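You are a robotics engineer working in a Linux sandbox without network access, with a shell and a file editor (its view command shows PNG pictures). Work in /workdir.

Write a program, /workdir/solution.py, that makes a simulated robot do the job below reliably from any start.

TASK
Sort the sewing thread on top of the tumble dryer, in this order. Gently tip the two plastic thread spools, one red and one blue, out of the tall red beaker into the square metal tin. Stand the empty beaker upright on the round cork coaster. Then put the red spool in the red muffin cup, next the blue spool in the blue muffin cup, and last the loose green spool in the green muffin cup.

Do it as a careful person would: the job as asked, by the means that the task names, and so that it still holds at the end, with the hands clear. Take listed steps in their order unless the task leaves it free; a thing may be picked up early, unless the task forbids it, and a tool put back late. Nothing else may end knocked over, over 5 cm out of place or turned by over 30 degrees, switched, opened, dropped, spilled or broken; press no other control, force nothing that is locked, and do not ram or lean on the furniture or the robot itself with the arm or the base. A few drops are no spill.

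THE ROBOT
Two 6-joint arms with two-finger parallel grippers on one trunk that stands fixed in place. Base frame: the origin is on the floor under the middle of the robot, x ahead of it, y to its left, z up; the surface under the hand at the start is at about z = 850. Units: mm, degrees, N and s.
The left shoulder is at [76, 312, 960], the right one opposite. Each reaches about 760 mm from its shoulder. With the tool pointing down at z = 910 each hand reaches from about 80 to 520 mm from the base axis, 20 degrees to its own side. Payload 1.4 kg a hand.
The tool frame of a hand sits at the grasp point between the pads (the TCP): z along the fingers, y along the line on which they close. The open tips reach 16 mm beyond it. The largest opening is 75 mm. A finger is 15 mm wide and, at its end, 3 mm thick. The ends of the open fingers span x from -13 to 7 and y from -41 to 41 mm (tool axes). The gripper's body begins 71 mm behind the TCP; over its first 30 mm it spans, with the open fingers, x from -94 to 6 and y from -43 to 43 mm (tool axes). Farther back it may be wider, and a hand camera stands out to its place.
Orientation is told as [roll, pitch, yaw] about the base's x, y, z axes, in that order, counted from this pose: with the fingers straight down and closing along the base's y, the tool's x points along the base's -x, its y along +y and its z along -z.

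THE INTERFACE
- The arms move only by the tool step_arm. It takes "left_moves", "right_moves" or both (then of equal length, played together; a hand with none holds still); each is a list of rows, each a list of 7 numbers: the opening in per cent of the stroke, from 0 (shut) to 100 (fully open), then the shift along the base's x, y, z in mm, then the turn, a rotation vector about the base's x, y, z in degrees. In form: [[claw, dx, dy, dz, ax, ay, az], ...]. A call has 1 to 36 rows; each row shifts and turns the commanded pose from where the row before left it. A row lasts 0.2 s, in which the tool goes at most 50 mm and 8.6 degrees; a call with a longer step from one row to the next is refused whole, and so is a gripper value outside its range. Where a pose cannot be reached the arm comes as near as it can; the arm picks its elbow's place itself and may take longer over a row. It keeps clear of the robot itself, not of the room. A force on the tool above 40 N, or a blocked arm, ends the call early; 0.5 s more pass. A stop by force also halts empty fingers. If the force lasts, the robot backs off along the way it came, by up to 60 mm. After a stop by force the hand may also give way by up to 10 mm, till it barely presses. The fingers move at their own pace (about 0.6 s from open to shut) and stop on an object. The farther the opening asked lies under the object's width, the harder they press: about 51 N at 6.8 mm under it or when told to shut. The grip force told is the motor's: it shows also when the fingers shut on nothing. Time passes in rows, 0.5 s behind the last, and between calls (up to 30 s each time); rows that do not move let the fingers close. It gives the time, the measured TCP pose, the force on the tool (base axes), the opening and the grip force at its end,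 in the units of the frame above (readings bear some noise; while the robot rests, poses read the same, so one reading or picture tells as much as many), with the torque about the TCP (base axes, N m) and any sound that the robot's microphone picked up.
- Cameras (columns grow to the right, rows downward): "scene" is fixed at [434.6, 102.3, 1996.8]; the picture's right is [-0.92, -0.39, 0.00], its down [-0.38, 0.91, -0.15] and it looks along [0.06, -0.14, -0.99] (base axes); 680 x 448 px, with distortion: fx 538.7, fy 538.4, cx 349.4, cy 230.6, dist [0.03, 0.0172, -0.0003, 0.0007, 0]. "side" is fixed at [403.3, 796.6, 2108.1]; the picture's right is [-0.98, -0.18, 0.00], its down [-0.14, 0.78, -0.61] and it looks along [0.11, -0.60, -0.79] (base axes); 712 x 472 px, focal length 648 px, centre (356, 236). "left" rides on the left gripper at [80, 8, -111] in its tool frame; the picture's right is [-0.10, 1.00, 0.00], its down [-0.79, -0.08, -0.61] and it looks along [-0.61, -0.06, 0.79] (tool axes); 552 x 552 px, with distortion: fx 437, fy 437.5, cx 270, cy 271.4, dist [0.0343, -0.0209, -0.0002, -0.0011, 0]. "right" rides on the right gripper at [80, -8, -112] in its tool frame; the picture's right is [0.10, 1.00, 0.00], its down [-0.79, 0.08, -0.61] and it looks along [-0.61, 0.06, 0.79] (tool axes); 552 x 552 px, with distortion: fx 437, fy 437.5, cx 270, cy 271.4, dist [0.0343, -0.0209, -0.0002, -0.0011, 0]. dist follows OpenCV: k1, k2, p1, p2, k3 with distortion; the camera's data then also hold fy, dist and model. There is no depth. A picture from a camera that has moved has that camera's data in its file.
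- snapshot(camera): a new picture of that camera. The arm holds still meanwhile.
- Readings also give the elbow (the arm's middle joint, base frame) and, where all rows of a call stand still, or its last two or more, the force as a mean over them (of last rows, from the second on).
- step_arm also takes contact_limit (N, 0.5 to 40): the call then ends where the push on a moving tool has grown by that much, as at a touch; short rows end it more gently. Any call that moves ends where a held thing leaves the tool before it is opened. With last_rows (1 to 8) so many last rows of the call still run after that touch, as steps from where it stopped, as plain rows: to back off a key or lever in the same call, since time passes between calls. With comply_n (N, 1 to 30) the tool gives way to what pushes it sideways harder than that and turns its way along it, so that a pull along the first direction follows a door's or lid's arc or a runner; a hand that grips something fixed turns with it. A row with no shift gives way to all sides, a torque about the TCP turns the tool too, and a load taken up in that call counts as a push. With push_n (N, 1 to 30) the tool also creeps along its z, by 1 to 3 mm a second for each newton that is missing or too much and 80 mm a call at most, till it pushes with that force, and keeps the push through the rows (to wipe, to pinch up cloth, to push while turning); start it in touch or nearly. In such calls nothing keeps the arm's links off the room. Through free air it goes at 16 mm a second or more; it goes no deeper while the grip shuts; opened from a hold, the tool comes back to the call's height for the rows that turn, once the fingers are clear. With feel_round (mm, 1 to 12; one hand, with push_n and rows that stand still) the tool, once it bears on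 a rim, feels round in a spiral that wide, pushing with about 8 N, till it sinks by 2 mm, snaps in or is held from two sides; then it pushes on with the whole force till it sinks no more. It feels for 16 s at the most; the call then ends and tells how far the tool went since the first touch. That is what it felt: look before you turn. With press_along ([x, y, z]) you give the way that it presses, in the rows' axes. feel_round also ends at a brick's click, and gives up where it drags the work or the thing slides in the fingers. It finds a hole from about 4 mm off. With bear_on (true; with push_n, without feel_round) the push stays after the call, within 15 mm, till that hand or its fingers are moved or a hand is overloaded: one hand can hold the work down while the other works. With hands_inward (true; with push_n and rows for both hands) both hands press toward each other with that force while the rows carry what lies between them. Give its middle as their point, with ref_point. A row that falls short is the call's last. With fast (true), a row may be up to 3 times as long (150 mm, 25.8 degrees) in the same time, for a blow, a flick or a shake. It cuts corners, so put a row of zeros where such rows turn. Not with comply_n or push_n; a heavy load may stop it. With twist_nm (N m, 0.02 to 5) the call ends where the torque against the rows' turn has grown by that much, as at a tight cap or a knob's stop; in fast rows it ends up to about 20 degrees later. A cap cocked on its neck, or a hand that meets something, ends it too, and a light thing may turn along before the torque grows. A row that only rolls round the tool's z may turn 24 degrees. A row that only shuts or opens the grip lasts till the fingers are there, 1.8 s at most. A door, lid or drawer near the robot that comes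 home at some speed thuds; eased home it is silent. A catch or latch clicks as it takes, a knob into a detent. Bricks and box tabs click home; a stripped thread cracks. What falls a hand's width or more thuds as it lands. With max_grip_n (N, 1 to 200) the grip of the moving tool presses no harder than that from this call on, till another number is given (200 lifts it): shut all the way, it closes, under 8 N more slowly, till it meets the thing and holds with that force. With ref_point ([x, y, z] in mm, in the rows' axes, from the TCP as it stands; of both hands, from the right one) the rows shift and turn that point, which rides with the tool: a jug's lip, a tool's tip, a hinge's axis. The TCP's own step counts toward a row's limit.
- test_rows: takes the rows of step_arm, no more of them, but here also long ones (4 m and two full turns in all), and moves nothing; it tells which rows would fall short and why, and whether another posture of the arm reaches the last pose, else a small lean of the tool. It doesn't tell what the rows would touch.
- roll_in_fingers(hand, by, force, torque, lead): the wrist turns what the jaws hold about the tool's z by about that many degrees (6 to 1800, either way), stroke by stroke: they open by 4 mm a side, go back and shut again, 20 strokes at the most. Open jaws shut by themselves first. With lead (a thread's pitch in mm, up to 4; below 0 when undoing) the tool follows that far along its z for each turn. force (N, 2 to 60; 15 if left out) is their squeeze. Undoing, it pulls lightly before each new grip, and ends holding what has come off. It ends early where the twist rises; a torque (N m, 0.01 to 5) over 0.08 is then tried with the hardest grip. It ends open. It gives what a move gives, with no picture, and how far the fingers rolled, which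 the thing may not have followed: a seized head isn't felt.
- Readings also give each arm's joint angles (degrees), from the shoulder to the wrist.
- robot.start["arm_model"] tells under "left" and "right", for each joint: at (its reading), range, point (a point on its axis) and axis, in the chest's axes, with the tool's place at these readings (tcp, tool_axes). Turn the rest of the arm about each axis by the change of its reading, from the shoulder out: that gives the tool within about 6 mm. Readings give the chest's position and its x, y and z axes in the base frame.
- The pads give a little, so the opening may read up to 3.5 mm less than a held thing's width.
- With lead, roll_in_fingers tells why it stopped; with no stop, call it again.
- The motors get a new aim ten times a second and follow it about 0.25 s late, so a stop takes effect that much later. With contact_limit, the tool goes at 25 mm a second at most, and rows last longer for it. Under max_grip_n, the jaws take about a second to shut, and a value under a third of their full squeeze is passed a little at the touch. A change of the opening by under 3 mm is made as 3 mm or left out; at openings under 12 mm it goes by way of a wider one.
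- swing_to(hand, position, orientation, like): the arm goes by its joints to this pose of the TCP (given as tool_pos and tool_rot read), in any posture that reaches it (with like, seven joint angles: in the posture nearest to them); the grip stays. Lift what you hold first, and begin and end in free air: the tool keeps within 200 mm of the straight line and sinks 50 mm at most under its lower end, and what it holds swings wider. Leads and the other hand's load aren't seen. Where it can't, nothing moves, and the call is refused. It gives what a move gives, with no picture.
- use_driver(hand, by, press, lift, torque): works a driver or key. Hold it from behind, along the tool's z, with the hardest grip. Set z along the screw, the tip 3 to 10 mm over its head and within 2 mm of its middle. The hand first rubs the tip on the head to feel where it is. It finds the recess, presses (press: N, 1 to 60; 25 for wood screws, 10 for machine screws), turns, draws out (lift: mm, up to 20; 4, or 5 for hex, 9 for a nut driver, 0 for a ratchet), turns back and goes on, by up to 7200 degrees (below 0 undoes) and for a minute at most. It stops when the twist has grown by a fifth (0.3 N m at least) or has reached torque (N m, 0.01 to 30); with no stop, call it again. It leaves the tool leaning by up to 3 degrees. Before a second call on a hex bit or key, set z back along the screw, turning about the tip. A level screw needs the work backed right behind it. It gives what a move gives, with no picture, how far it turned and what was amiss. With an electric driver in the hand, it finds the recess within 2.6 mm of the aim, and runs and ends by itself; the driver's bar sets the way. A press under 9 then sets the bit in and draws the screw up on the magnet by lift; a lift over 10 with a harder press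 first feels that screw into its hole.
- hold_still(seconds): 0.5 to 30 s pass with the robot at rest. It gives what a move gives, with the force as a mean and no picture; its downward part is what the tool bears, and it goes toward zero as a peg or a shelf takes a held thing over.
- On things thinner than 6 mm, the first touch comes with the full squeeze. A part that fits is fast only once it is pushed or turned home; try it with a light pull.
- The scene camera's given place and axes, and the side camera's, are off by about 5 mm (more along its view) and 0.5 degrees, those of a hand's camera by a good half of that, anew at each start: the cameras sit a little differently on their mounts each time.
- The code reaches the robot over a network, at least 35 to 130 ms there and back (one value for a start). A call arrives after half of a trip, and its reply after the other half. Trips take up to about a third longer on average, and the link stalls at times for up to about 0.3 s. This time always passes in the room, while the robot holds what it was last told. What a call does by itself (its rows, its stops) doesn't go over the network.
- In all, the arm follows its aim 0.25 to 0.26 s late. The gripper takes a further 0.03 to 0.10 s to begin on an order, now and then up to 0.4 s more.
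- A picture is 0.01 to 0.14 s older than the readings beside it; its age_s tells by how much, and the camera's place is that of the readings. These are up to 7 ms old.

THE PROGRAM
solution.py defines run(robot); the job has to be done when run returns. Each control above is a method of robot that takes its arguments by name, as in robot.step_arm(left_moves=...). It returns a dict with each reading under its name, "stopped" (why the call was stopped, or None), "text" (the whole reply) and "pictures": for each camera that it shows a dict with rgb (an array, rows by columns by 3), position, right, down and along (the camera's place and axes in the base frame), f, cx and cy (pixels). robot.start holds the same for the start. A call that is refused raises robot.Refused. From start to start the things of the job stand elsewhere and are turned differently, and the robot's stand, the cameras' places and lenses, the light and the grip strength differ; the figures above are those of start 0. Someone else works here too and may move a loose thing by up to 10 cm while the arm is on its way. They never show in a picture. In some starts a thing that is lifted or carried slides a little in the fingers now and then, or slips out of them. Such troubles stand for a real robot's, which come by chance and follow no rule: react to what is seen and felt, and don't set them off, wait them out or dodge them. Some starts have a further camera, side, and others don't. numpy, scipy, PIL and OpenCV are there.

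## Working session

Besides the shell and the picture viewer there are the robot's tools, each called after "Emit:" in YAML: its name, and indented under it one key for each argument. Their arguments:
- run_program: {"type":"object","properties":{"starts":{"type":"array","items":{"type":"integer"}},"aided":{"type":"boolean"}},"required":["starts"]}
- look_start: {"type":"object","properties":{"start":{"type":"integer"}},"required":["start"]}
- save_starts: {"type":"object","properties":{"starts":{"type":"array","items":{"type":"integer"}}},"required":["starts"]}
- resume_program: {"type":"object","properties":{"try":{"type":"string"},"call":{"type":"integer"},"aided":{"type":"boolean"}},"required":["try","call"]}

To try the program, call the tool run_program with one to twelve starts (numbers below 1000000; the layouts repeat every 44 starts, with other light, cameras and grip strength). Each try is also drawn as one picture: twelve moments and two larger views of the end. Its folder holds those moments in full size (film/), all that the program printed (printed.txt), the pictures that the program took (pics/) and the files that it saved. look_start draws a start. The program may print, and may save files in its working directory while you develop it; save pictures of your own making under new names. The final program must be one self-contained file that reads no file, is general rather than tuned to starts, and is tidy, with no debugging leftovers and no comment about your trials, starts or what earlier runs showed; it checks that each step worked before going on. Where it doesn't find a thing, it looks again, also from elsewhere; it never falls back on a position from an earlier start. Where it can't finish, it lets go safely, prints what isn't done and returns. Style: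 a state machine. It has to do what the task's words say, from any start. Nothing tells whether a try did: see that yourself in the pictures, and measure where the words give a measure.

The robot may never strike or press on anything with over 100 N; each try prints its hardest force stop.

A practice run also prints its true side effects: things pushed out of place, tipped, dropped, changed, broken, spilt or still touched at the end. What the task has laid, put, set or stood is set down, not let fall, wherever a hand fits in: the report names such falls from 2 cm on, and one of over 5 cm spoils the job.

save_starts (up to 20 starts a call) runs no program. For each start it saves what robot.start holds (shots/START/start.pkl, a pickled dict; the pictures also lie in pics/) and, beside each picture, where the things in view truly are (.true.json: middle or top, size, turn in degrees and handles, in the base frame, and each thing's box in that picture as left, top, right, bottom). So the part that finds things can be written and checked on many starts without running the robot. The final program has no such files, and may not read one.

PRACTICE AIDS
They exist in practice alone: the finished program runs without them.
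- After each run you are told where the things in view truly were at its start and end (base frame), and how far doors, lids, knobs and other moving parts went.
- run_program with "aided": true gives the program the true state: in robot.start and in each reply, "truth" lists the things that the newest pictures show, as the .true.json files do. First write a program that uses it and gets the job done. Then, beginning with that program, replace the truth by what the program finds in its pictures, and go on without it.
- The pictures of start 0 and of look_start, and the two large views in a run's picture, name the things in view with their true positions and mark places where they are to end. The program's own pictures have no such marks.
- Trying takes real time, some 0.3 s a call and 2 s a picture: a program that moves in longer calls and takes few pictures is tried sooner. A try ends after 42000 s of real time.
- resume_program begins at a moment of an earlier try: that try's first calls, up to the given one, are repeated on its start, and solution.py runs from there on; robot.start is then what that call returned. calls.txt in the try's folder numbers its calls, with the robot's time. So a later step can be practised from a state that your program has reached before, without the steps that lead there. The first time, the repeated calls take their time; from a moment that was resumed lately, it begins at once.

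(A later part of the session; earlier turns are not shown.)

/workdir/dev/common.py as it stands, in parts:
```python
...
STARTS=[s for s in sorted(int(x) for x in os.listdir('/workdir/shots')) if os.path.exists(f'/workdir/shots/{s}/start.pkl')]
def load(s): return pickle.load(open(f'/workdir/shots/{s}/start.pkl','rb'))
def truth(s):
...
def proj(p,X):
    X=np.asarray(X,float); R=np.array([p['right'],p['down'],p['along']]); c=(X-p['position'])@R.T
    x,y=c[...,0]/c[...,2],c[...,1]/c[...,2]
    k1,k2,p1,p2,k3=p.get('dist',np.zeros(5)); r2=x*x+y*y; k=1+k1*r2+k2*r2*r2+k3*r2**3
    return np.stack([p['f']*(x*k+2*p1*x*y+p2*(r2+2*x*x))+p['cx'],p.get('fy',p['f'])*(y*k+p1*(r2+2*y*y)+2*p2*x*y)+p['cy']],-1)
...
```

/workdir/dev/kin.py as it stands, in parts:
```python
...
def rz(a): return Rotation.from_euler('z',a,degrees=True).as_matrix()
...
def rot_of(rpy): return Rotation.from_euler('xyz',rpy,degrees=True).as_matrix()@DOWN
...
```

Emit:
run_program:
  starts: [3]

```text
start 3: the program ran to its end; ended at 59 s after 61 calls; force stops 0; side effects: none; picture: runs/004_start3/film.png
truly, at the start (base frame, mm): plastic beaker middle [618.0, 192.0, 915.0], turned -71.0 degrees; square cake tin middle [540.0, 7.0, 875.0], turned 0.0 degrees; coaster middle [470.0, 197.0, 852.0], turned 0.0 degrees; thread spool middle [614.0, 204.0, 875.0], turned -77.0 degrees; silicone muffin cup middle [448.0, -147.0, 866.0], turned 10.0 degrees; thread spool middle [623.0, 179.0, 878.0], turned -76.0 degrees; silicone muffin cup middle [578.0, -154.0, 866.0], turned -23.0 degrees; thread spool middle [485.0, -228.0, 870.0], turned -75.0 degrees; silicone muffin cup middle [647.0, -311.0, 866.0], turned 165.0 degrees; tumble dryer start button middle [394.0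, -325.0, 760.0], slid to -0.0 (shut 0.0, open 2.0); tumble dryer power button middle [394.0, -220.0, 760.0], slid to -0.0 (shut 0.0, open 2.0); washing machine soap drawer middle [497.0, -504.0, 770.0], slid to 0.0 (shut 0.0, open 200.0); tumble dryer program dial middle [386.0, -65.0, 776.0], turned to -0.0 degrees (shut 0.0, open 315.0); tumble dryer water tank middle [468.0, 118.0, 768.0], slid to 0.0 (shut 0.0, open 200.0); linen napkin middle [571.0, 471.0, 914.0], its own corners [[413.0, 294.0, 916.0], [736.0, 315.0, 915.0], [722.0, 637.0, 917.0], [399.0, 617.0, 915.0]], 100% lying open; laundry cabinet right drawer middle [554.0, 497.0, 778.0], slid to 0.0 (shut 0.0, open 370.0)
truly, at the end (base frame, mm): plastic beaker middle [618.0, 192.0, 915.0], turned -71.0 degrees; square cake tin middle [540.0, 7.0, 875.0], turned 0.0 degrees; coaster middle [470.0, 197.0, 852.0], turned 0.0 degrees; thread spool middle [614.0, 204.0, 875.0], turned -77.0 degrees; silicone muffin cup middle [448.0, -147.0, 866.0], turned 10.0 degrees; thread spool middle [623.0, 179.0, 878.0], turned -76.0 degrees; silicone muffin cup middle [578.0, -154.0, 866.0], turned -23.0 degrees; thread spool middle [485.0, -228.0, 870.0], turned -75.0 degrees; silicone muffin cup middle [647.0, -311.0, 866.0], turned 165.0 degrees; tumble dryer water tank middle [468.0, 118.0, 768.0], slid to 0.0 (shut 0.0, open 200.0); tumble dryer power button middle [394.0, -220.0, 760.0], slid to -0.0 (shut 0.0, open 2.0); tumble dryer start button middle [394.0, -325.0, 760.0], slid to -0.0 (shut 0.0, open 2.0); tumble dryer program dial middle [386.0, -65.0, 776.0], turned to -0.0 degrees (shut 0.0, open 315.0); linen napkin middle [571.0, 471.0, 914.0], its own corners [[413.0, 294.0, 916.0], [736.0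, 315.0, 915.0], [722.0, 637.0, 917.0], [399.0, 617.0, 915.0]], 100% lying open; washing machine soap drawer middle [497.0, -504.0, 770.0], slid to 0.0 (shut 0.0, open 200.0); gym towel middle [640.0, -560.0, 856.0], its own corners [[852.0, -637.0, 853.0], [852.0, -630.0, 859.0], [431.0, -630.0, 859.0], [431.0, -634.0, 853.0]], 52% lying open
truly, parts that move: tumble dryer start button slides from 0 (shut) to 2 (open) mm: -0 at the start, -0 to -0 on the way, -0 at the end; tumble dryer power button slides from 0 (shut) to 2 (open) mm: -0 at the start, -0 to -0 on the way, -0 at the end; washing machine soap drawer slides from 0 (shut) to 200 (open) mm: 0 at the start, 0 to 0 on the way, 0 at the end; tumble dryer program dial turns from 0 (shut) to 315 (open) degrees: -0 at the start, -0 to -0 on the way, -0 at the end; tumble dryer water tank slides from 0 (shut) to 200 (open) mm: 0 at the start, 0 to 0 on the way, 0 at the end; laundry cabinet right drawer slides from 0 (shut) to 370 (open) mm: 0 at the start, 0 to 0 on the way, 0 at the end
.57060204 23.29008529 86.45049971 47.51064562]
view right [ 690. -250. 1000.] err [-29.6   0.8 -43.1] [ 55.8   7.5 -42.6] q [0.3, 33.7, 0.0, 91.2, 3.6, 87.0, 117.7] F [0.0, 0.4, 0.3] None [] 33.9
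[  9.43398845  37.49822891  56.29108106  51.2913398   92.54152693
 -46.36550392]
view right [ 600. -250. 1000.] err [-29.4   1.7 -44.5] [ 38.8   2.1 -59.6] q [4.8, 31.4, 0.0, 74.3, 39.6, 92.3, 20.9] F [7.0, -1.4, -0.5] None [] 37.6
[ 5.32572383 40.57948519 53.69452024 50.72642958 90.18682684  0.26681829]
view right [ 600. -250.  980.] err [-29.8   2.2 -41.8] [ 37.1   3.8 -59.4] q [1.5, 28.7, 0.0, 84.5, 34.1, 90.5, 67.2] F [6.3, 0.6, 0.4] None [] 39.9
None
view right [ 450. -150. 1100.] err [-29.   -0.7 -34.8] [ 14.9   5.1 -68.6] q [17.1, 20.9, 0.0, 60.4, 84.8, 91.4, 67.6] F [-1.0, -1.1, -1.3] None [] 42.1
[ 19.97170159  25.49909565  68.30399518  68.706355    80.14494191
 -28.50863189]
view right [ 450. -150. 1000.] err [-27.5   1.1 -31.4] [ 14.3  16.  -67.6] q [15.1, 17.9, 0.0, 87.7, 57.2, 81.5, 37.7] F [1.2, 1.6, 2.9] None [] 43.7
None
view right [ 400. -300. 1100.] err [-17.1  36.6 -64.2] [  1.6  -2.5 -58.7] q [-0.3, 15.3, 0.0, 74.2, 87.7, 89.8, 58.4] F [0.4, 0.5, -2.3] None [] 45.7
None
view left [ 450.  150. 1100.] err [ -3.9  -0.1 -50.5] [-0.4 -0.5 -0.4] q [21.1, 33.8, 0.0, 43.3, 87.3, 90.0, 0.8] F [-6.6, 2.7, -5.4] None [] 48.3
None
view left [ 550.  100. 1050.] err [  0.5   0.6 -47.8] [-0.3 -0.5 -0.3] q [22.3, 45.4, 0.0, 38.4, 65.6, 90.9, 1.8] F [-7.1, 3.8, -2.6] None [] 49.9
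[14.98574597  9.50517052 98.63075283 26.97267557 93.52322725  3.52990732]
view left [ 500.  190. 1000.] err [  0.8  -2.5 -53.8] [ 0.4  0.6 -0.5] q [15.3, 12.3, 0.0, 107.3, 16.2, 93.5, 3.2] F [6.2, -2.3, -0.2] None [] 51.5
[ 15.51891223   0.94593443 117.88353857   1.28593372  94.77766554
   2.76587165]
view left [ 500.  190. 1000.] err [ -0.4  -0.1 -53.7] [-0.3  0.9 -0.1] q [15.3, 5.5, 0.0, 125.5, -10.1, 94.3, 3.1] F [-0.4, 0.5, 0.3] None [] 52.7
[ 26.10297604  23.01956043  86.66897217  10.45267881  95.2828255
 -76.93983193]
view left [ 600.  100. 1050.] err [ -1.4   1.8 -48.3] [-0.2 -0.5  0.2] q [26.1, 24.6, 0.0, 96.1, -1.1, 95.5, -76.9] F [-8.9, 4.9, -1.4] None [] 56.0
None
view left [ 450.  150. 1100.] err [  0.    0.1 -53.4] [ 0.2 -0.7 -0.4] q [21.2, 34.5, 0.0, 42.9, 87.0, 90.6, 0.7] F [6.3, -2.4, 4.7] None [] 59.2
left hand would fall short: row 1 (row 1: joint 4 at its end (1 is at the shoulder); short by 601.0 mm and 0.0 degrees; no clear posture reaches the last pose from here)
```

```bash
cd /workdir; ls runs/004_start3 runs/004_start3/pics | head -60; head -c 5500 runs/004_start3/printed.txt; head -5 runs/004_start3/calls.txt | cut -c1-300
```

```text
runs/004_start3:
calls.txt
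film
film.png
log.pkl
pics
printed.txt
solution.py

runs/004_start3/pics:
000_left.json
000_left.png
000_right.json
000_right.png
000_scene.json
000_scene.png
000_side.json
000_side.png
003_scene.json
003_scene.png
006_left.json
006_left.png
007_scene.json
007_scene.png
008_side.json
008_side.png
010_left.json
010_left.png
011_scene.json
011_scene.png
012_side.json
012_side.png
014_left.json
014_left.png
016_left.json
016_left.png
018_left.json
018_left.png
019_scene.json
019_scene.png
020_side.json
020_side.png
022_left.json
022_left.png
023_right.json
023_right.png
026_right.json
026_right.png
029_right.json
029_right.png
032_right.json
032_right.png
034_right.json
034_right.png
036_right.json
036_right.png
038_right.json
038_right.png
041_right.json
041_right.png
up left [ 305.5  302.1 1084.4] err [ -2.3   0.2 -53.4] [ 0.   0.3 -0. ] q [-0.3, 4.5, 0.0, 88.3, 87.5, 90.2, -0.3] F [-2.2, -0.4, -2.2] None [] 1.8
time_s: 1.8
left_tool_pos: [303.2, 302.3, 1031.0]
left_tool_rot: [0.2, 0.3, 0.0]
left_ft_force: [-2.2, -0.4, -2.2]
left_ft_torque: [-0.01, -0.04, 0.02]
left_finger_gap: 74.9
left_finger_force: 0.1
left_joint angles: [-0.3, 4.5, 0.0, 88.3, 87.5, 90.2, -0.3]
left_elbow: [101.1, 300.0, 1222.8]
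left hand out of reach, approached as far as the arm can: row 6 (row 6: joint 4 at its end (1 is at the shoulder); short by 22.0 mm and 0.0 degrees)
right_tool_pos: [394.6, -299.3, 884.6]
right_tool_rot: [0.4, 0.5, 0.2]
right_ft_force: [0.6, 0.4, 0.3]
right_ft_torque: [0.01, 0.02, -0.02]
right_finger_gap: 74.9
right_finger_force: 0.1
right_joint angles: [-0.1, 26.8, 0.0, 93.4, 60.3, 89.6, -0.3]
right_elbow: [199.0, -299.9, 1195.9]
left joints allow a turn about the tool's z of: [110.0, -120.0]
chest position: [0.0, 0.1, 960.0]
chest axes: [[1.0, 0.0, 0.0], [0.0, 1.0, 0.0], [0.0, 0.0, 1.0]]
['stopped', 'text', 'time_s', 'left_tool_pos', 'left_tool_rot', 'left_ft_force', 'left_ft_torque', 'left_finger_gap', 'left_finger_force', 'left_joint angles', 'left_elbow', 'left hand out of reach, approached as far as the arm can', 'right_tool_pos', 'right_tool_rot', 'right_ft_force', 'right_ft_torque', 'right_finger_gap', 'right_finger_force', 'right_joint angles', 'right_elbow', "left joints allow a turn about the tool's z of", 'chest position', 'chest axes', 'pictures']
up right [ 394.6 -299.3 1034.6] err [ -0.7   0.8 -30.4] [-0.   0.5  0.1] q [0.1, 25.6, 0.0, 67.8, 87.7, 89.6, -0.2] F [-0.9, -0.8, -1.9] None [] 3.3
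taken ['stopped', 'text', 'taken', 'pictures']
look left [ 340.  120. 1150.] err [  0.7   1.2 -49.5] [0.2 0.2 0.7] q [10.8, -16.6, 0.0, 111.1, 38.0, 34.0, -37.0] F [-0.6, 0.2, -0.6] None [] 6.7
roll0 right [ 396. -200. 1040.] err [ -3.5 -48.7 -33. ] [0.4 0.4 0.2] q [7.6, 25.6, 0.0, 67.0, 87.7, 89.5, 7.4] F [-0.8, 0.1, -1.9] None [] 7.9
roll90 right [ 440. -156. 1040.] err [ -0.9 -52.2 -34.6] [-0.   0.2  0.1] q [7.2, 25.9, 0.0, 66.8, 87.5, 90.0, 97.1] F [8.1, -0.2, 3.3] None [] 11.2
roll45 right [ 408.88730163 -168.88730163 1040.        ] err [ -1.  -51.1 -34.1] [-0.1  0.2 -0.4] q [7.3, 25.9, 0.0, 66.7, 87.6, 90.0, 52.7] F [5.6, -0.1, 2.2] None [] 13.3
roll-45 right [ 408.88730163 -231.11269837 1040.        ] err [ -4.7  -6.8 -31.3] [  0.6  -0.6 -62.7] q [7.2, 26.8, 0.0, 64.7, 87.7, 89.9, 24.8] F [-4.4, -0.2, -3.4] None [] 15.0
roll-90 right [ 440. -244. 1040.] err [-30.8   1.5 -33.6] [  1.   -0.6 -97.9] q [7.5, 28.4, 0.0, 62.7, 87.9, 89.9, 15.4] F [-4.5, -1.0, -3.3] None [] 16.0
shut right [ 396. -200. 1040.] err [-28.3   3.2 -37.8] [ -0.7  -0.8 -97.2] q [11.6, 8.2, 0.0, 90.6, 81.5, 90.9, 108.8] F [3.4, 0.4, 2.3] None [] 19.9
half right [ 396. -200. 1040.] err [-28.2   3.3 -37.5] [ -0.7  -0.8 -97.6] q [11.7, 8.1, 0.0, 90.6, 81.5, 90.9, 109.2] F [3.9, 0.5, 2.2] None [] 21.6
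away left [ 300.  380. 1100.] err [ -0.6  -2.7 -52.3] [-0.1 -0.4 -0.6] q [-17.0, -2.4, 0.0, 90.5, 82.1, 86.8, -17.4] F [-5.0, -3.5, -5.2] None [] 25.0
None
view right [ 450. -150. 1100.] err [-33.5  -0.8 -37.4] [ 23.5   7.3 -94.9] q [16.3, 12.5, 0.0, 73.7, 78.5, 90.3, 94.5] F [-4.4, -0.7, -4.3] None [] 26.4
[17.86141804 35.21514754 44.08757441 70.71456128 88.93089525 -1.85228131]
view right [ 520. -150. 1050.] err [-29.5   1.5 -30.6] [ 46.5  14.9 -84.6] q [13.0, 12.6, 0.0, 90.0, 46.4, 87.6, 91.7] F [-2.5, 0.1, 1.0] None [] 27.6
None
view right [ 600. -100. 1000.] err [-32.5   1.6 -35.3] [ 52.2  18.2 -80. ] q [16.7, 30.3, 0.0, 80.2, 34.5, 88.9, 94.6] F [-9.0, -3.0, -2.8] None [] 29.0
[ 5.32572383 40.57948519 53.69452024 50.72642958 90.18682684  0.26681829]
view right [ 600. -250.  980.] err [-28.2   1.2 -40.5] [ 55.2   3.8 -80.9] q [0.4, 24.5, 0.0, 94.5, 26.1, 88.6, 94.1] F [8.4, 0.2, 0.3] None [] 30.8
[ 4.45180264 54.7596761  31.50290894 43.73870634 89.5800591  -0.35238078]
view right [ 690. -250. 1000.] err [-35.2   4.4 -34.9] [ 73.8   5.5 -63.4] q [0.3, 33.8, 0.0, 84.5, 11.9, 87.6, 94.4] F [-6.6, -0.7, -0.4] None [] 32.3
[ 0.66549807 43.2164578  58.57060204 23.29008529 86.45049971 47.51064562]
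view right [ 690. -250. 1000.] err [-29.6   0.8 -43.1] [ 55.8   7.5 -42.6] q [0.3, 33.7, 0.0, 91.2, 3.6, 87.0, 117.7] F [0.0, 0.4, 0.3] None [] 33.9
[  9.43398845  37.49822891  56.29108106  51.2913398   92.54152693
 -46.36550392]
view right [ 600. -250. 1000.] err [-29.4   1.7 -44.5] [ 38.8   2.1 -59.6] q [4.8, 31.4, 0.0, 74.3, 39.6, 92.3, 20.9] F [7.0, -1.4, -0.5] None [] 37.6
[ 5.32572383 40.57948519 53.69452024 50.72642958 90.18682684  0.26681829]
view right [ 600. -250.  980.] err [-29.8   2.2 -41.8] [ 37.1   3.8 -59.4] q [1.5, 28.7, 0.0, 84.5, 34.1, 90.5, 67.2] F [6.3, 0.6, 0.4] None [] 39.9
None
view right [ 450. -150. 1100.] err [-29.   -0.7 -34.8] [ 14.9   5.1 -68.6] q [17.1, 20.9, 0.0, 60.4, 84.8, 91.4, 67.6] F [-1.0, -1.1, -1.3] None [] 42.1
[ 19.97170159  25.49909565  68.30399518  68.706355    80.14494191
 -28.50863189]
view right [ 450. -150. 1000.] err [-27.5   1.1 -31.4] [ 14.3  16.  -67.6] q [15.1, 17.9, 0.0, 87.7, 57.2, 81.5, 37.7] F [1.2, 1.6, 2.9] None [] 43.7
None
view right [ 400. -300. 1100.] err [-17.1  36.6 -64.2] [  1.6  -2.5 -58.7] q [-0.3, 15.3, 0.0, 74.2, 87.7, 89.8, 58.4] F [0.4, 0.5, -2.3] None [] 45.7
None
view left [ 450.  150. 1100.] err [ -3.9  -0.1 -50.5] [-0.4 -0.5 -0.4] q [21.1, 33.8, 0.0, 43.3, 87.3, 90.0, 0.8] F [-6.6, 2.7, -5.4] None [] 48.3
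None
view left [ 550.  11 1.8 s step_arm
2 3.3 s step_arm
3 3.4 s snapshot
4 6.7 s step_arm
5 7.9 s step_arm
```

View /workdir/runs/004_start3/film.png

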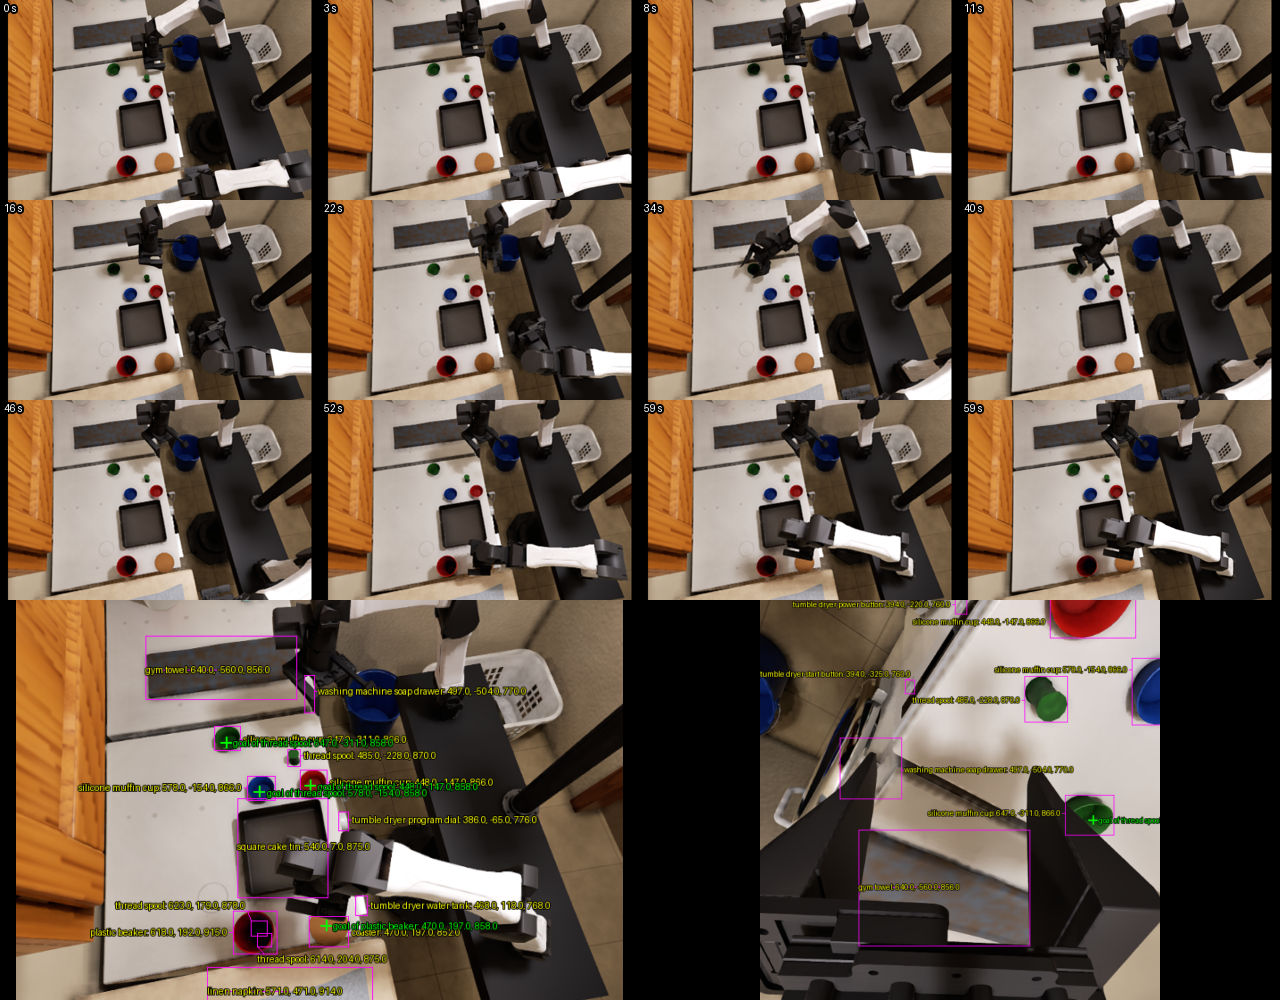

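```bash
cd /workdir; python3 - <<'E'
import pickle,cv2,numpy as np
L=pickle.load(open('runs/004_start3/log.pkl','rb'))
for e in L:
    if e[0]=='move':
        ex={k:v for k,v in e[5].items() if not k.startswith(('left_','right_','chest','time','text','stopped')) and 'allow' not in k}
        if ex: print(e[1],e[2],ex)
print([ (e[3]['text'],e[3]['taken']) for e in L if e[0]=='snap'][0])
ims=[cv2.imread(f'runs/004_start3/pics/{n}.png') for n in ('006_left','010_left','014_left','022_left','023_right','026_right')]
cv2.imwrite('dev/z.png',np.vstack([np.hstack(ims[:3]),np.hstack(ims[3:])]))
E
```

```text
left up {'left hand out of reach, approached as far as the arm can': 'row 6 (row 6: joint 4 at its end (1 is at the shoulder); short by 22.0 mm and 0.0 degrees)'}
right up {'right hand out of reach, approached as far as the arm can': 'row 5 (row 5: joint 4 at its end (1 is at the shoulder); short by 26.0 mm and 0.0 degrees)'}
right roll0 {'right hand out of reach, approached as far as the arm can': 'row 3 (row 3: joint 4 at its end (1 is at the shoulder); short by 25.0 mm and 0.0 degrees)'}
right roll-45 {'right hand out of reach, approached as far as the arm can': 'row 5 (row 5: joint 4 at its end (1 is at the shoulder); short by 5.0 mm and 7.0 degrees)'}
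right roll-90 {'right hand out of reach, approached as far as the arm can': 'row 2 (row 2: joint 4 at its end (1 is at the shoulder); short by 5.0 mm and 3.0 degrees)'}
right view {'right hand out of reach, approached as far as the arm can': 'row 5 (row 5: joint 6 at its end (1 is at the shoulder); short by 2.0 mm and 6.0 degrees)'}
right view {'right hand out of reach, approached as far as the arm can': 'row 7 (row 7: joint 4 at its end (1 is at the shoulder); short by 21.0 mm and 6.0 degrees)'}
('taken', '')
```

View /workdir/dev/z.png

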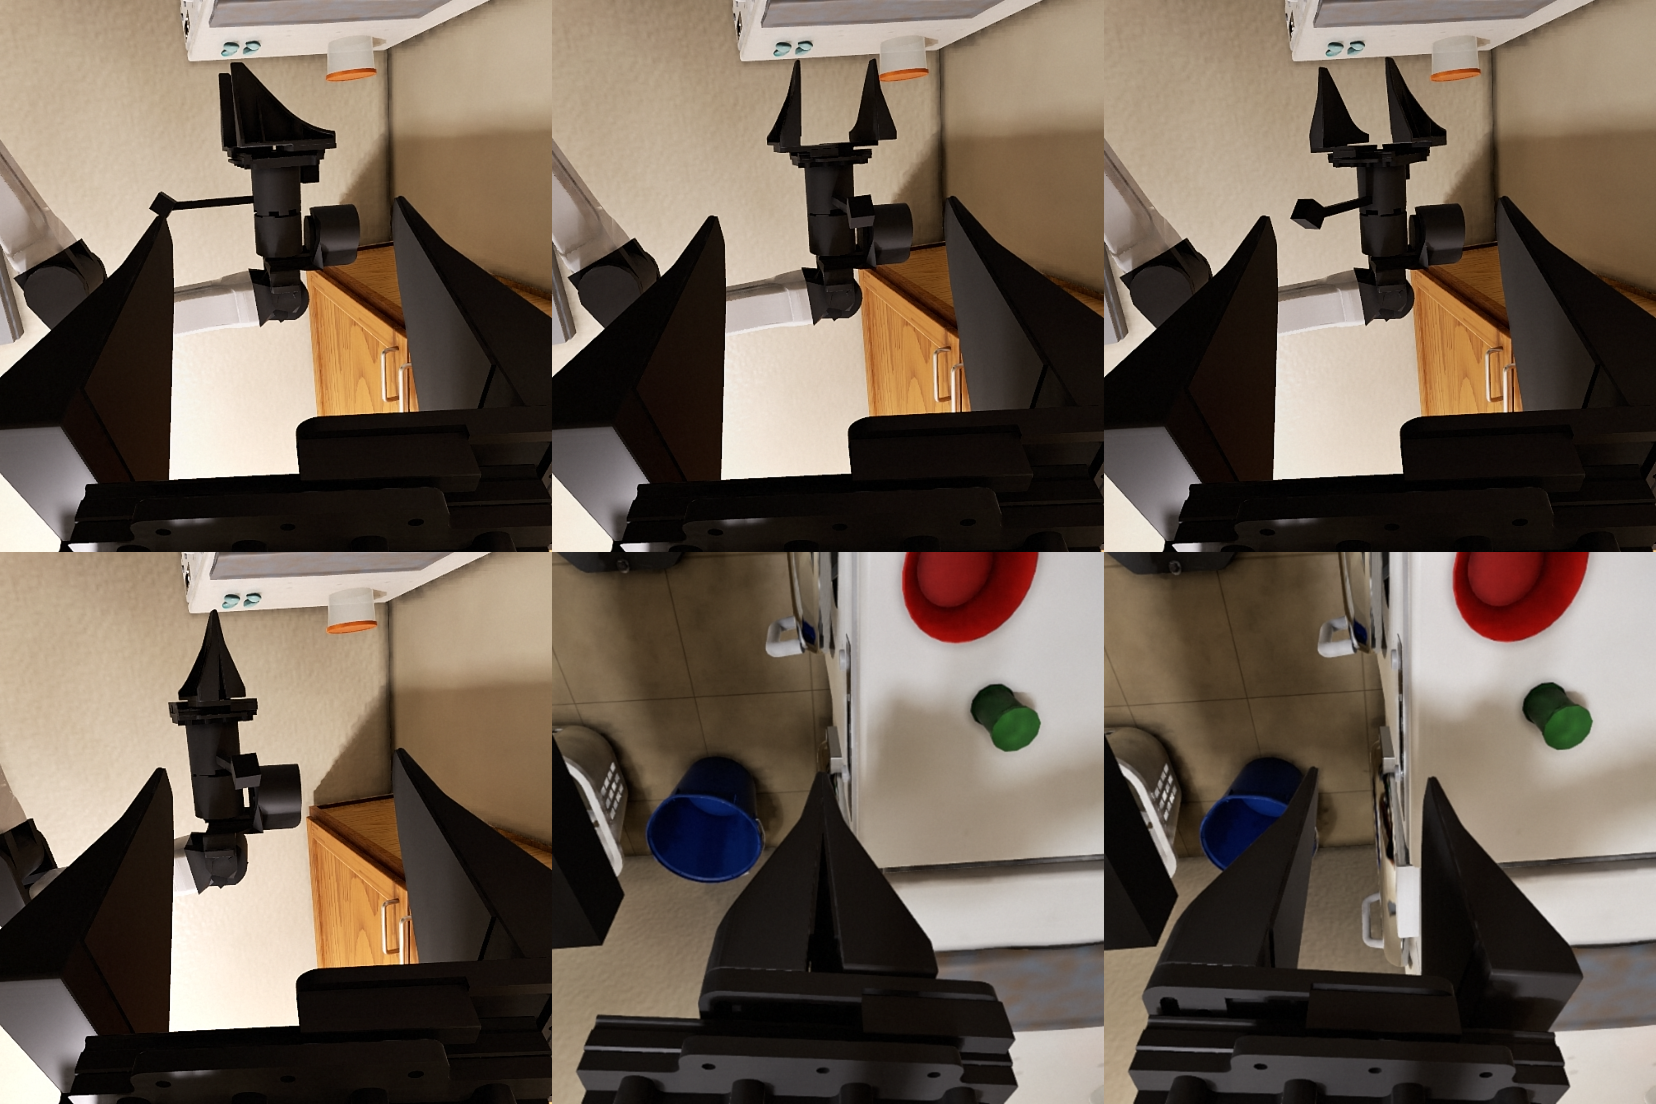

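```bash
cd /workdir/dev; cat > g.py <<'E'
from common import *
from kin import *
L=pickle.load(open('../runs/004_start3/log.pkl','rb'))
last={}
ims=[]
for e in L:
    if e[0]=='move': last=e[5]
    elif e[1]=='left' and e[2] in('roll0','roll90'):
        p=e[3]['pictures']['left']; P=np.array(last['right_tool_pos']); R=rot_of(last['right_tool_rot'])
        k=3
        a=np.arange(-150,150,1/k); z=np.arange(40,-300,-1/k)
        A,Z=np.meshgrid(a,z)
        X=np.stack([A,0*A,Z],-1) if e[2]=='roll0' else np.stack([0*A-20,A,Z],-1)
        uv=proj(p,X@R.T+P).astype(np.float32)
        im=cv2.remap(np.ascontiguousarray(p['rgb'][:,:,::-1]),uv[...,0],uv[...,1],cv2.INTER_CUBIC)
        im=(255*(im/255.)**0.5).astype(np.uint8)
        for t in range(-140,150,20):
            cv2.line(im,((t+150)*k,0),((t+150)*k,2000),(0,200,0),1); cv2.putText(im,str(t),((t+150)*k+2,12),0,.45,(0,0,255))
        for t in range(20,-300,-20):
            cv2.line(im,(0,(40-t)*k),(2000,(40-t)*k),(0,200,0),1); cv2.putText(im,str(t),(2,(40-t)*k-2),0,.45,(0,0,255))
        ims.append(im)
cv2.imwrite('z.png',np.hstack(ims))
E
python3 g.py
```

```text
(no output)
```

View /workdir/dev/z.png

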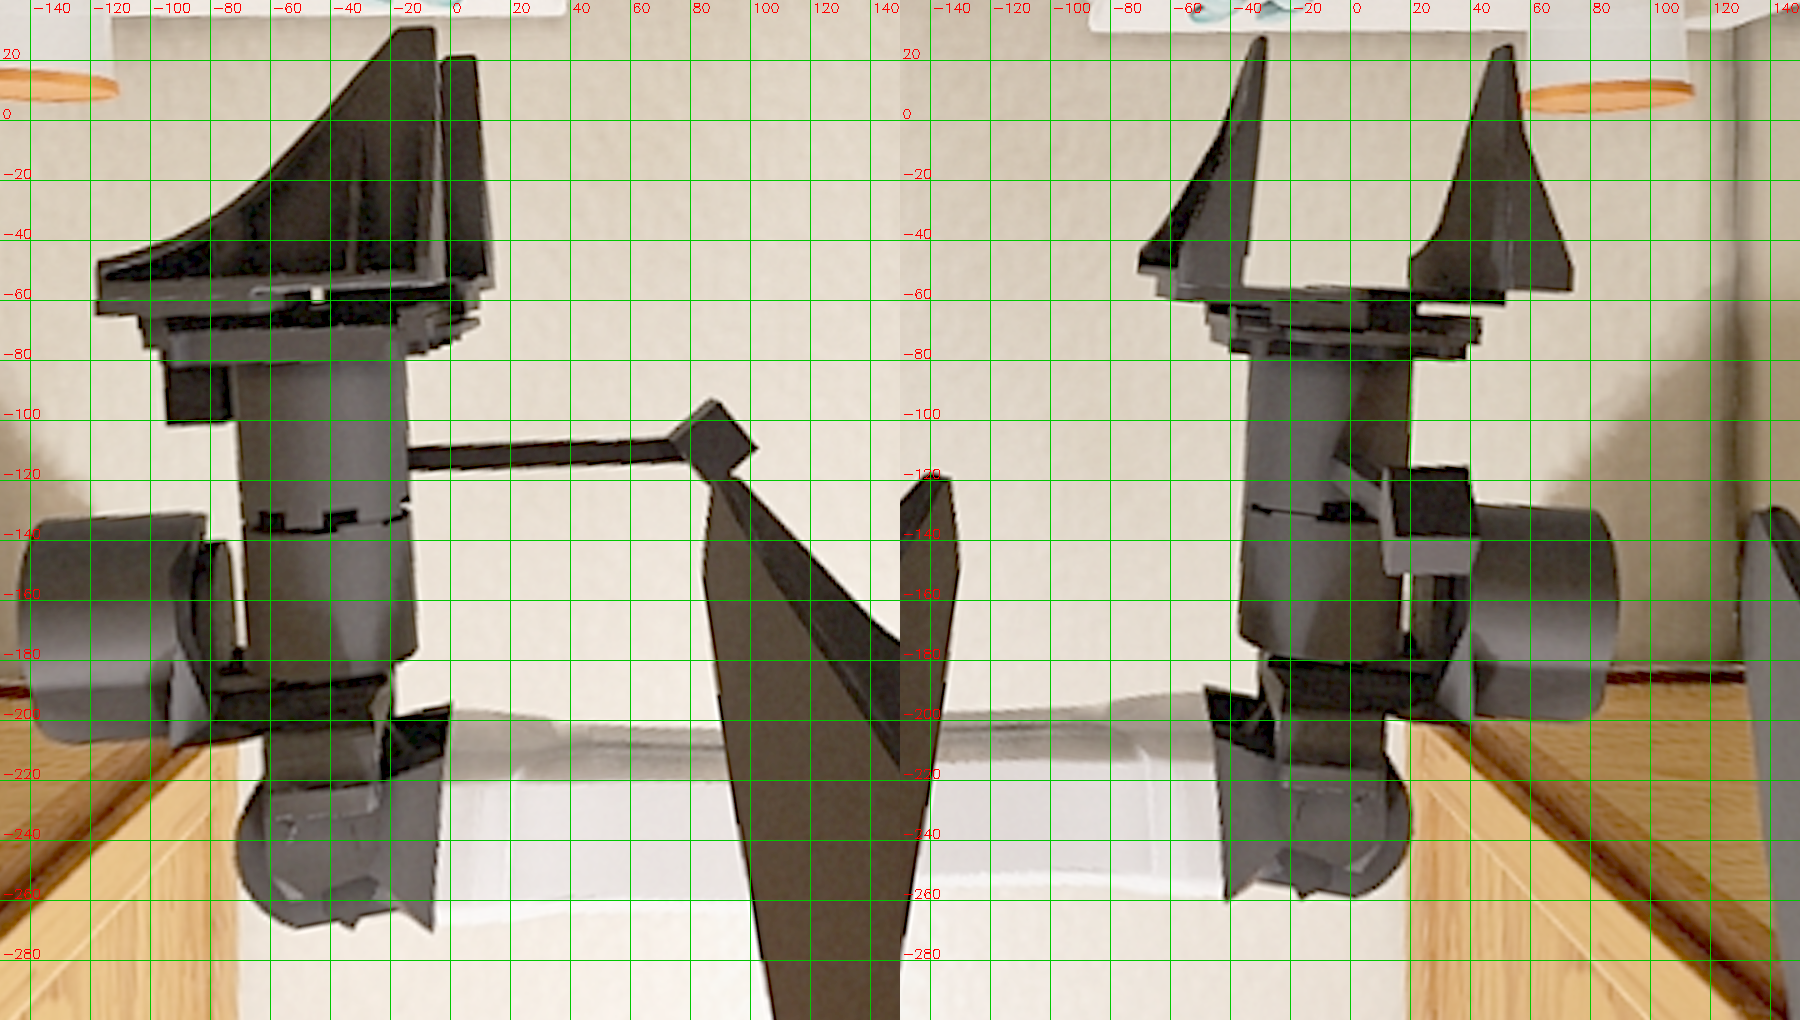

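```bash
cd /workdir/dev; cat > ov.py <<'E'
from common import *
from kin import *
L=pickle.load(open('../runs/004_start3/log.pkl','rb'))
T=truth(3)
def circ(c,r,z,n=40):
    a=np.linspace(0,2*np.pi,n+1); return np.c_[c[0]+r*np.cos(a),c[1]+r*np.sin(a),np.full(n+1,z)]
W=[circ(T['beaker'],38,980),circ(T['beaker'],30,850),circ(T['coaster'],45,855),circ(T['green_spool'],14,850),circ(T['green_spool'],14,890)]
for c in('red','blue','green'): W+=[circ(T[c+'_cup'],32,881),circ(T[c+'_cup'],23,850)]
sq=np.array([[1,1],[1,-1],[-1,-1],[-1,1],[1,1.]])
def dens(P): return np.vstack([np.linspace(P[i],P[i+1],20) for i in range(len(P)-1)])
W.append(dens(np.c_[sq*100@rz(T['tin_yaw'])[:2,:2].T+T['tin'][:2],np.full(5,900)]))
W.append(dens(np.c_[sq*[287,299]+[301,0]+T['dial'],np.full(5,850)]))
ims=[]
for e in L:
    if e[0]=='snap' and e[2]=='view':
        p=e[3]['pictures'][e[1]]; im=p['rgb'][:,:,::-1].copy()
        for w in W:
            c=(w-p['position'])@np.array([p['right'],p['down'],p['along']]).T; ok=(c[:,2]>20)&(np.hypot(c[:,0],c[:,1])<c[:,2]*1.1)
            uv=proj(p,w)
            for i in range(len(w)-1):
                if ok[i] and ok[i+1]: cv2.line(im,tuple(uv[i].astype(int)),tuple(uv[i+1].astype(int)),(0,255,255),1)
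        ims.append(im)
ims=[ims[i] for i in (0,2,4,7,9,11,13,14)]
cv2.imwrite('z.png',cv2.resize(np.vstack([np.hstack(ims[:4]),np.hstack(ims[4:])]),None,fx=.9,fy=.9,interpolation=cv2.INTER_AREA))
E
python3 ov.py
```

```text
(no output)
```

View /workdir/dev/z.png

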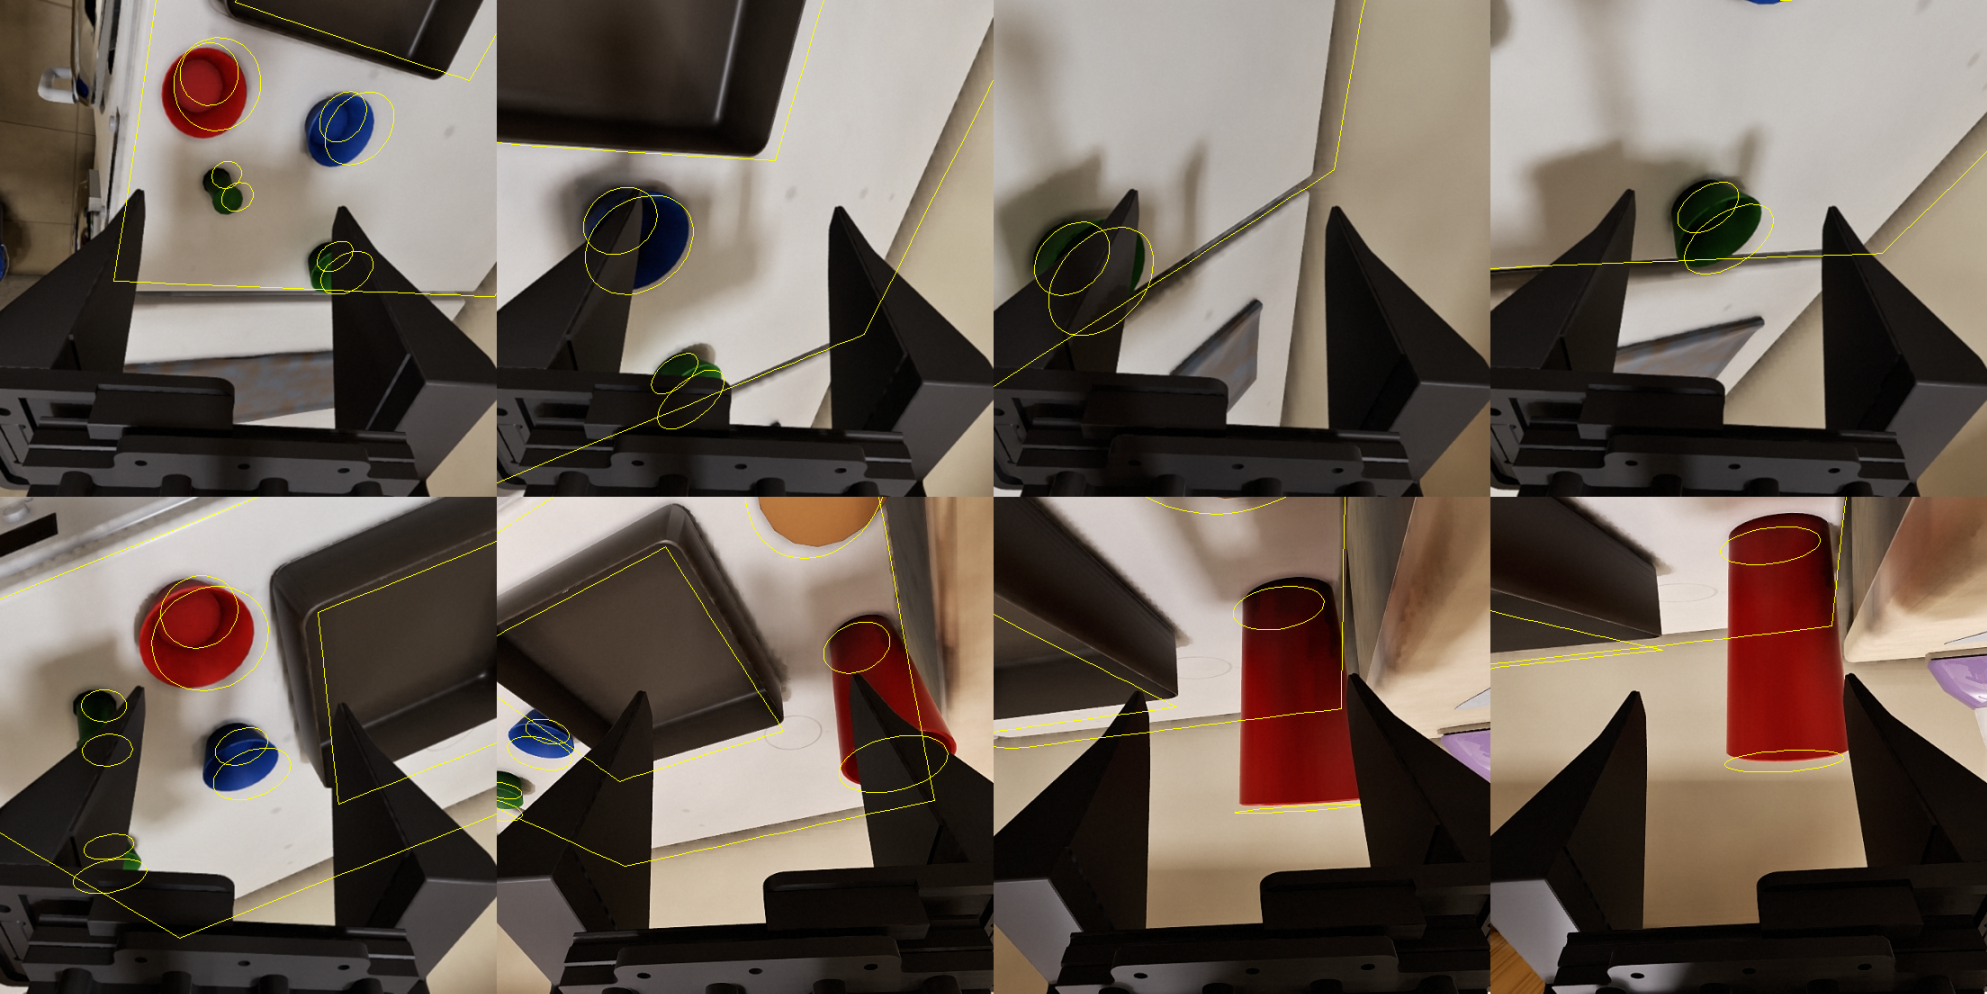

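```bash
cd /workdir/dev; cat > t.py <<'E'
from common import *
ims=[]
for s in STARTS[:40]:
    d=load(s); im=d['pictures']['right']['rgb'][120:320,100:450,::-1].copy(); im=cv2.resize(im,None,fx=.7,fy=.7,interpolation=cv2.INTER_AREA)
    cv2.putText(im,str(s),(5,15),0,0.5,(0,255,255),1)
    for u,v in((160,209),(393,229)): cv2.drawMarker(im,(int((u-100)*.7),int((v-120)*.7)),(0,0,255),0,8)
    ims.append(im)
cv2.imwrite('z.png',np.vstack([np.hstack(ims[i:i+8]) for i in range(0,40,8)]))
E
python3 t.py
```

```text
(no output)
```

View /workdir/dev/z.png

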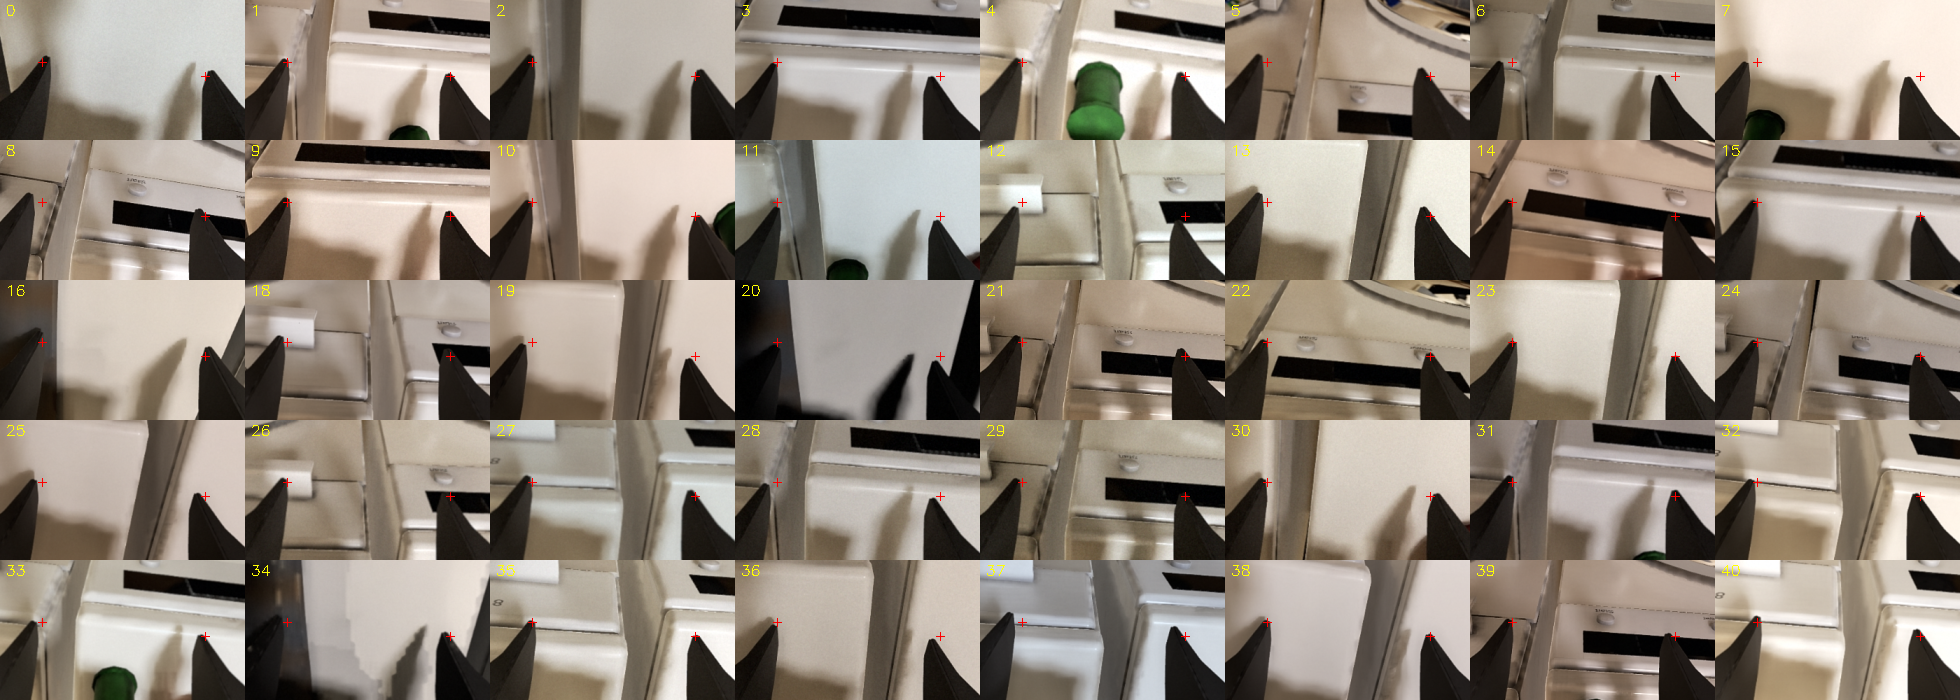

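```bash
cd /workdir/dev; cat > c.py <<'E'
from common import *
from kin import rz
def circ(c,r,z,n=24):
    a=np.linspace(0,2*np.pi,n+1); return np.c_[c[0]+r*np.cos(a),c[1]+r*np.sin(a),np.full(n+1,z)]
def mask(p,X):
    m=np.zeros(p['rgb'].shape[:2],np.uint8); cv2.fillConvexPoly(m,cv2.convexHull(proj(p,X).round().astype(np.int32)),1); return m>0
can=np.full((900,1800,3),255,np.uint8)
col={'red':(0,0,255),'blue':(255,0,0),'green':(0,160,0),'cork':(0,140,255),'table':(150,150,150),'tin':(0,0,0),'wood':(200,0,200)}
rng=np.random.default_rng(0)
for s in STARTS:
    d=load(s);T=truth(s)
    for cam in('scene','side'):
        p=d['pictures'][cam]; im=cv2.GaussianBlur(p['rgb'].astype(np.float32),(0,0),0.7)
        M={'red':mask(p,np.vstack([circ(T['beaker'],22,980),circ(T['beaker'],15,870)]))|mask(p,circ(T['red_cup'],16,875)),
           'blue':mask(p,circ(T['blue_cup'],16,875)),'green':mask(p,circ(T['green_cup'],16,875)),'cork':mask(p,circ(T['coaster'],28,855)),'tin':mask(p,circ(T['tin'],70,890))}
        top=mask(p,np.array([[x+T['dial'][0],y+T['dial'][1],850] for x in(40,500) for y in(-280,280)]))
        oc=mask(p,np.vstack([circ(T['beaker'],55,980),circ(T['beaker'],50,850)]))|mask(p,circ(T['coaster'],62,855))|mask(p,np.vstack([circ(T['tin'],150,900),circ(T['tin'],150,850)]))
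        for k in('red_cup','blue_cup','green_cup','green_spool'): oc|=mask(p,np.vstack([circ(T[k],50,890),circ(T[k],45,850)]))
        M['table']=top&~oc
        px=im[M['table']]; L=px.sum(1); w=np.median(px[L>np.percentile(L,60)],0)
        M['wood']=mask(p,np.array([[T['dial'][0]+310,y+T['dial'][1],z] for z in(1420,1500) for y in(-280,280)]))
        for k,m in M.items():
            px=im[m]
            if len(px)==0: continue
            px=px[rng.integers(0,len(px),150)]
            for j,q in enumerate((px,px/w*w.mean())):
                S=q.sum(1)+15; u=(q[:,0]-q[:,1])/S; v=(q[:,1]-q[:,2])/S
                for a,b in zip(u,v): cv2.circle(can,(int(j*900+400+a*500),int(450-b*600)),0,col[k],-1)
for j in(0,1):
    for t in np.arange(-.6,1,.2):
        cv2.line(can,(int(j*900+400+t*500),0),(int(j*900+400+t*500),900),(200,200,200)); cv2.putText(can,f'{t:.1f}',(int(j*900+400+t*500),12),0,.4,(0,0,0))
        cv2.line(can,(0,int(450-t*600)),(1800,int(450-t*600)),(200,200,200)); cv2.putText(can,f'{t:.1f}',(0,int(450-t*600)),0,.4,(0,0,0))
cv2.imwrite('z.png',can)
E
python3 c.py
```

```text
(no output)
```

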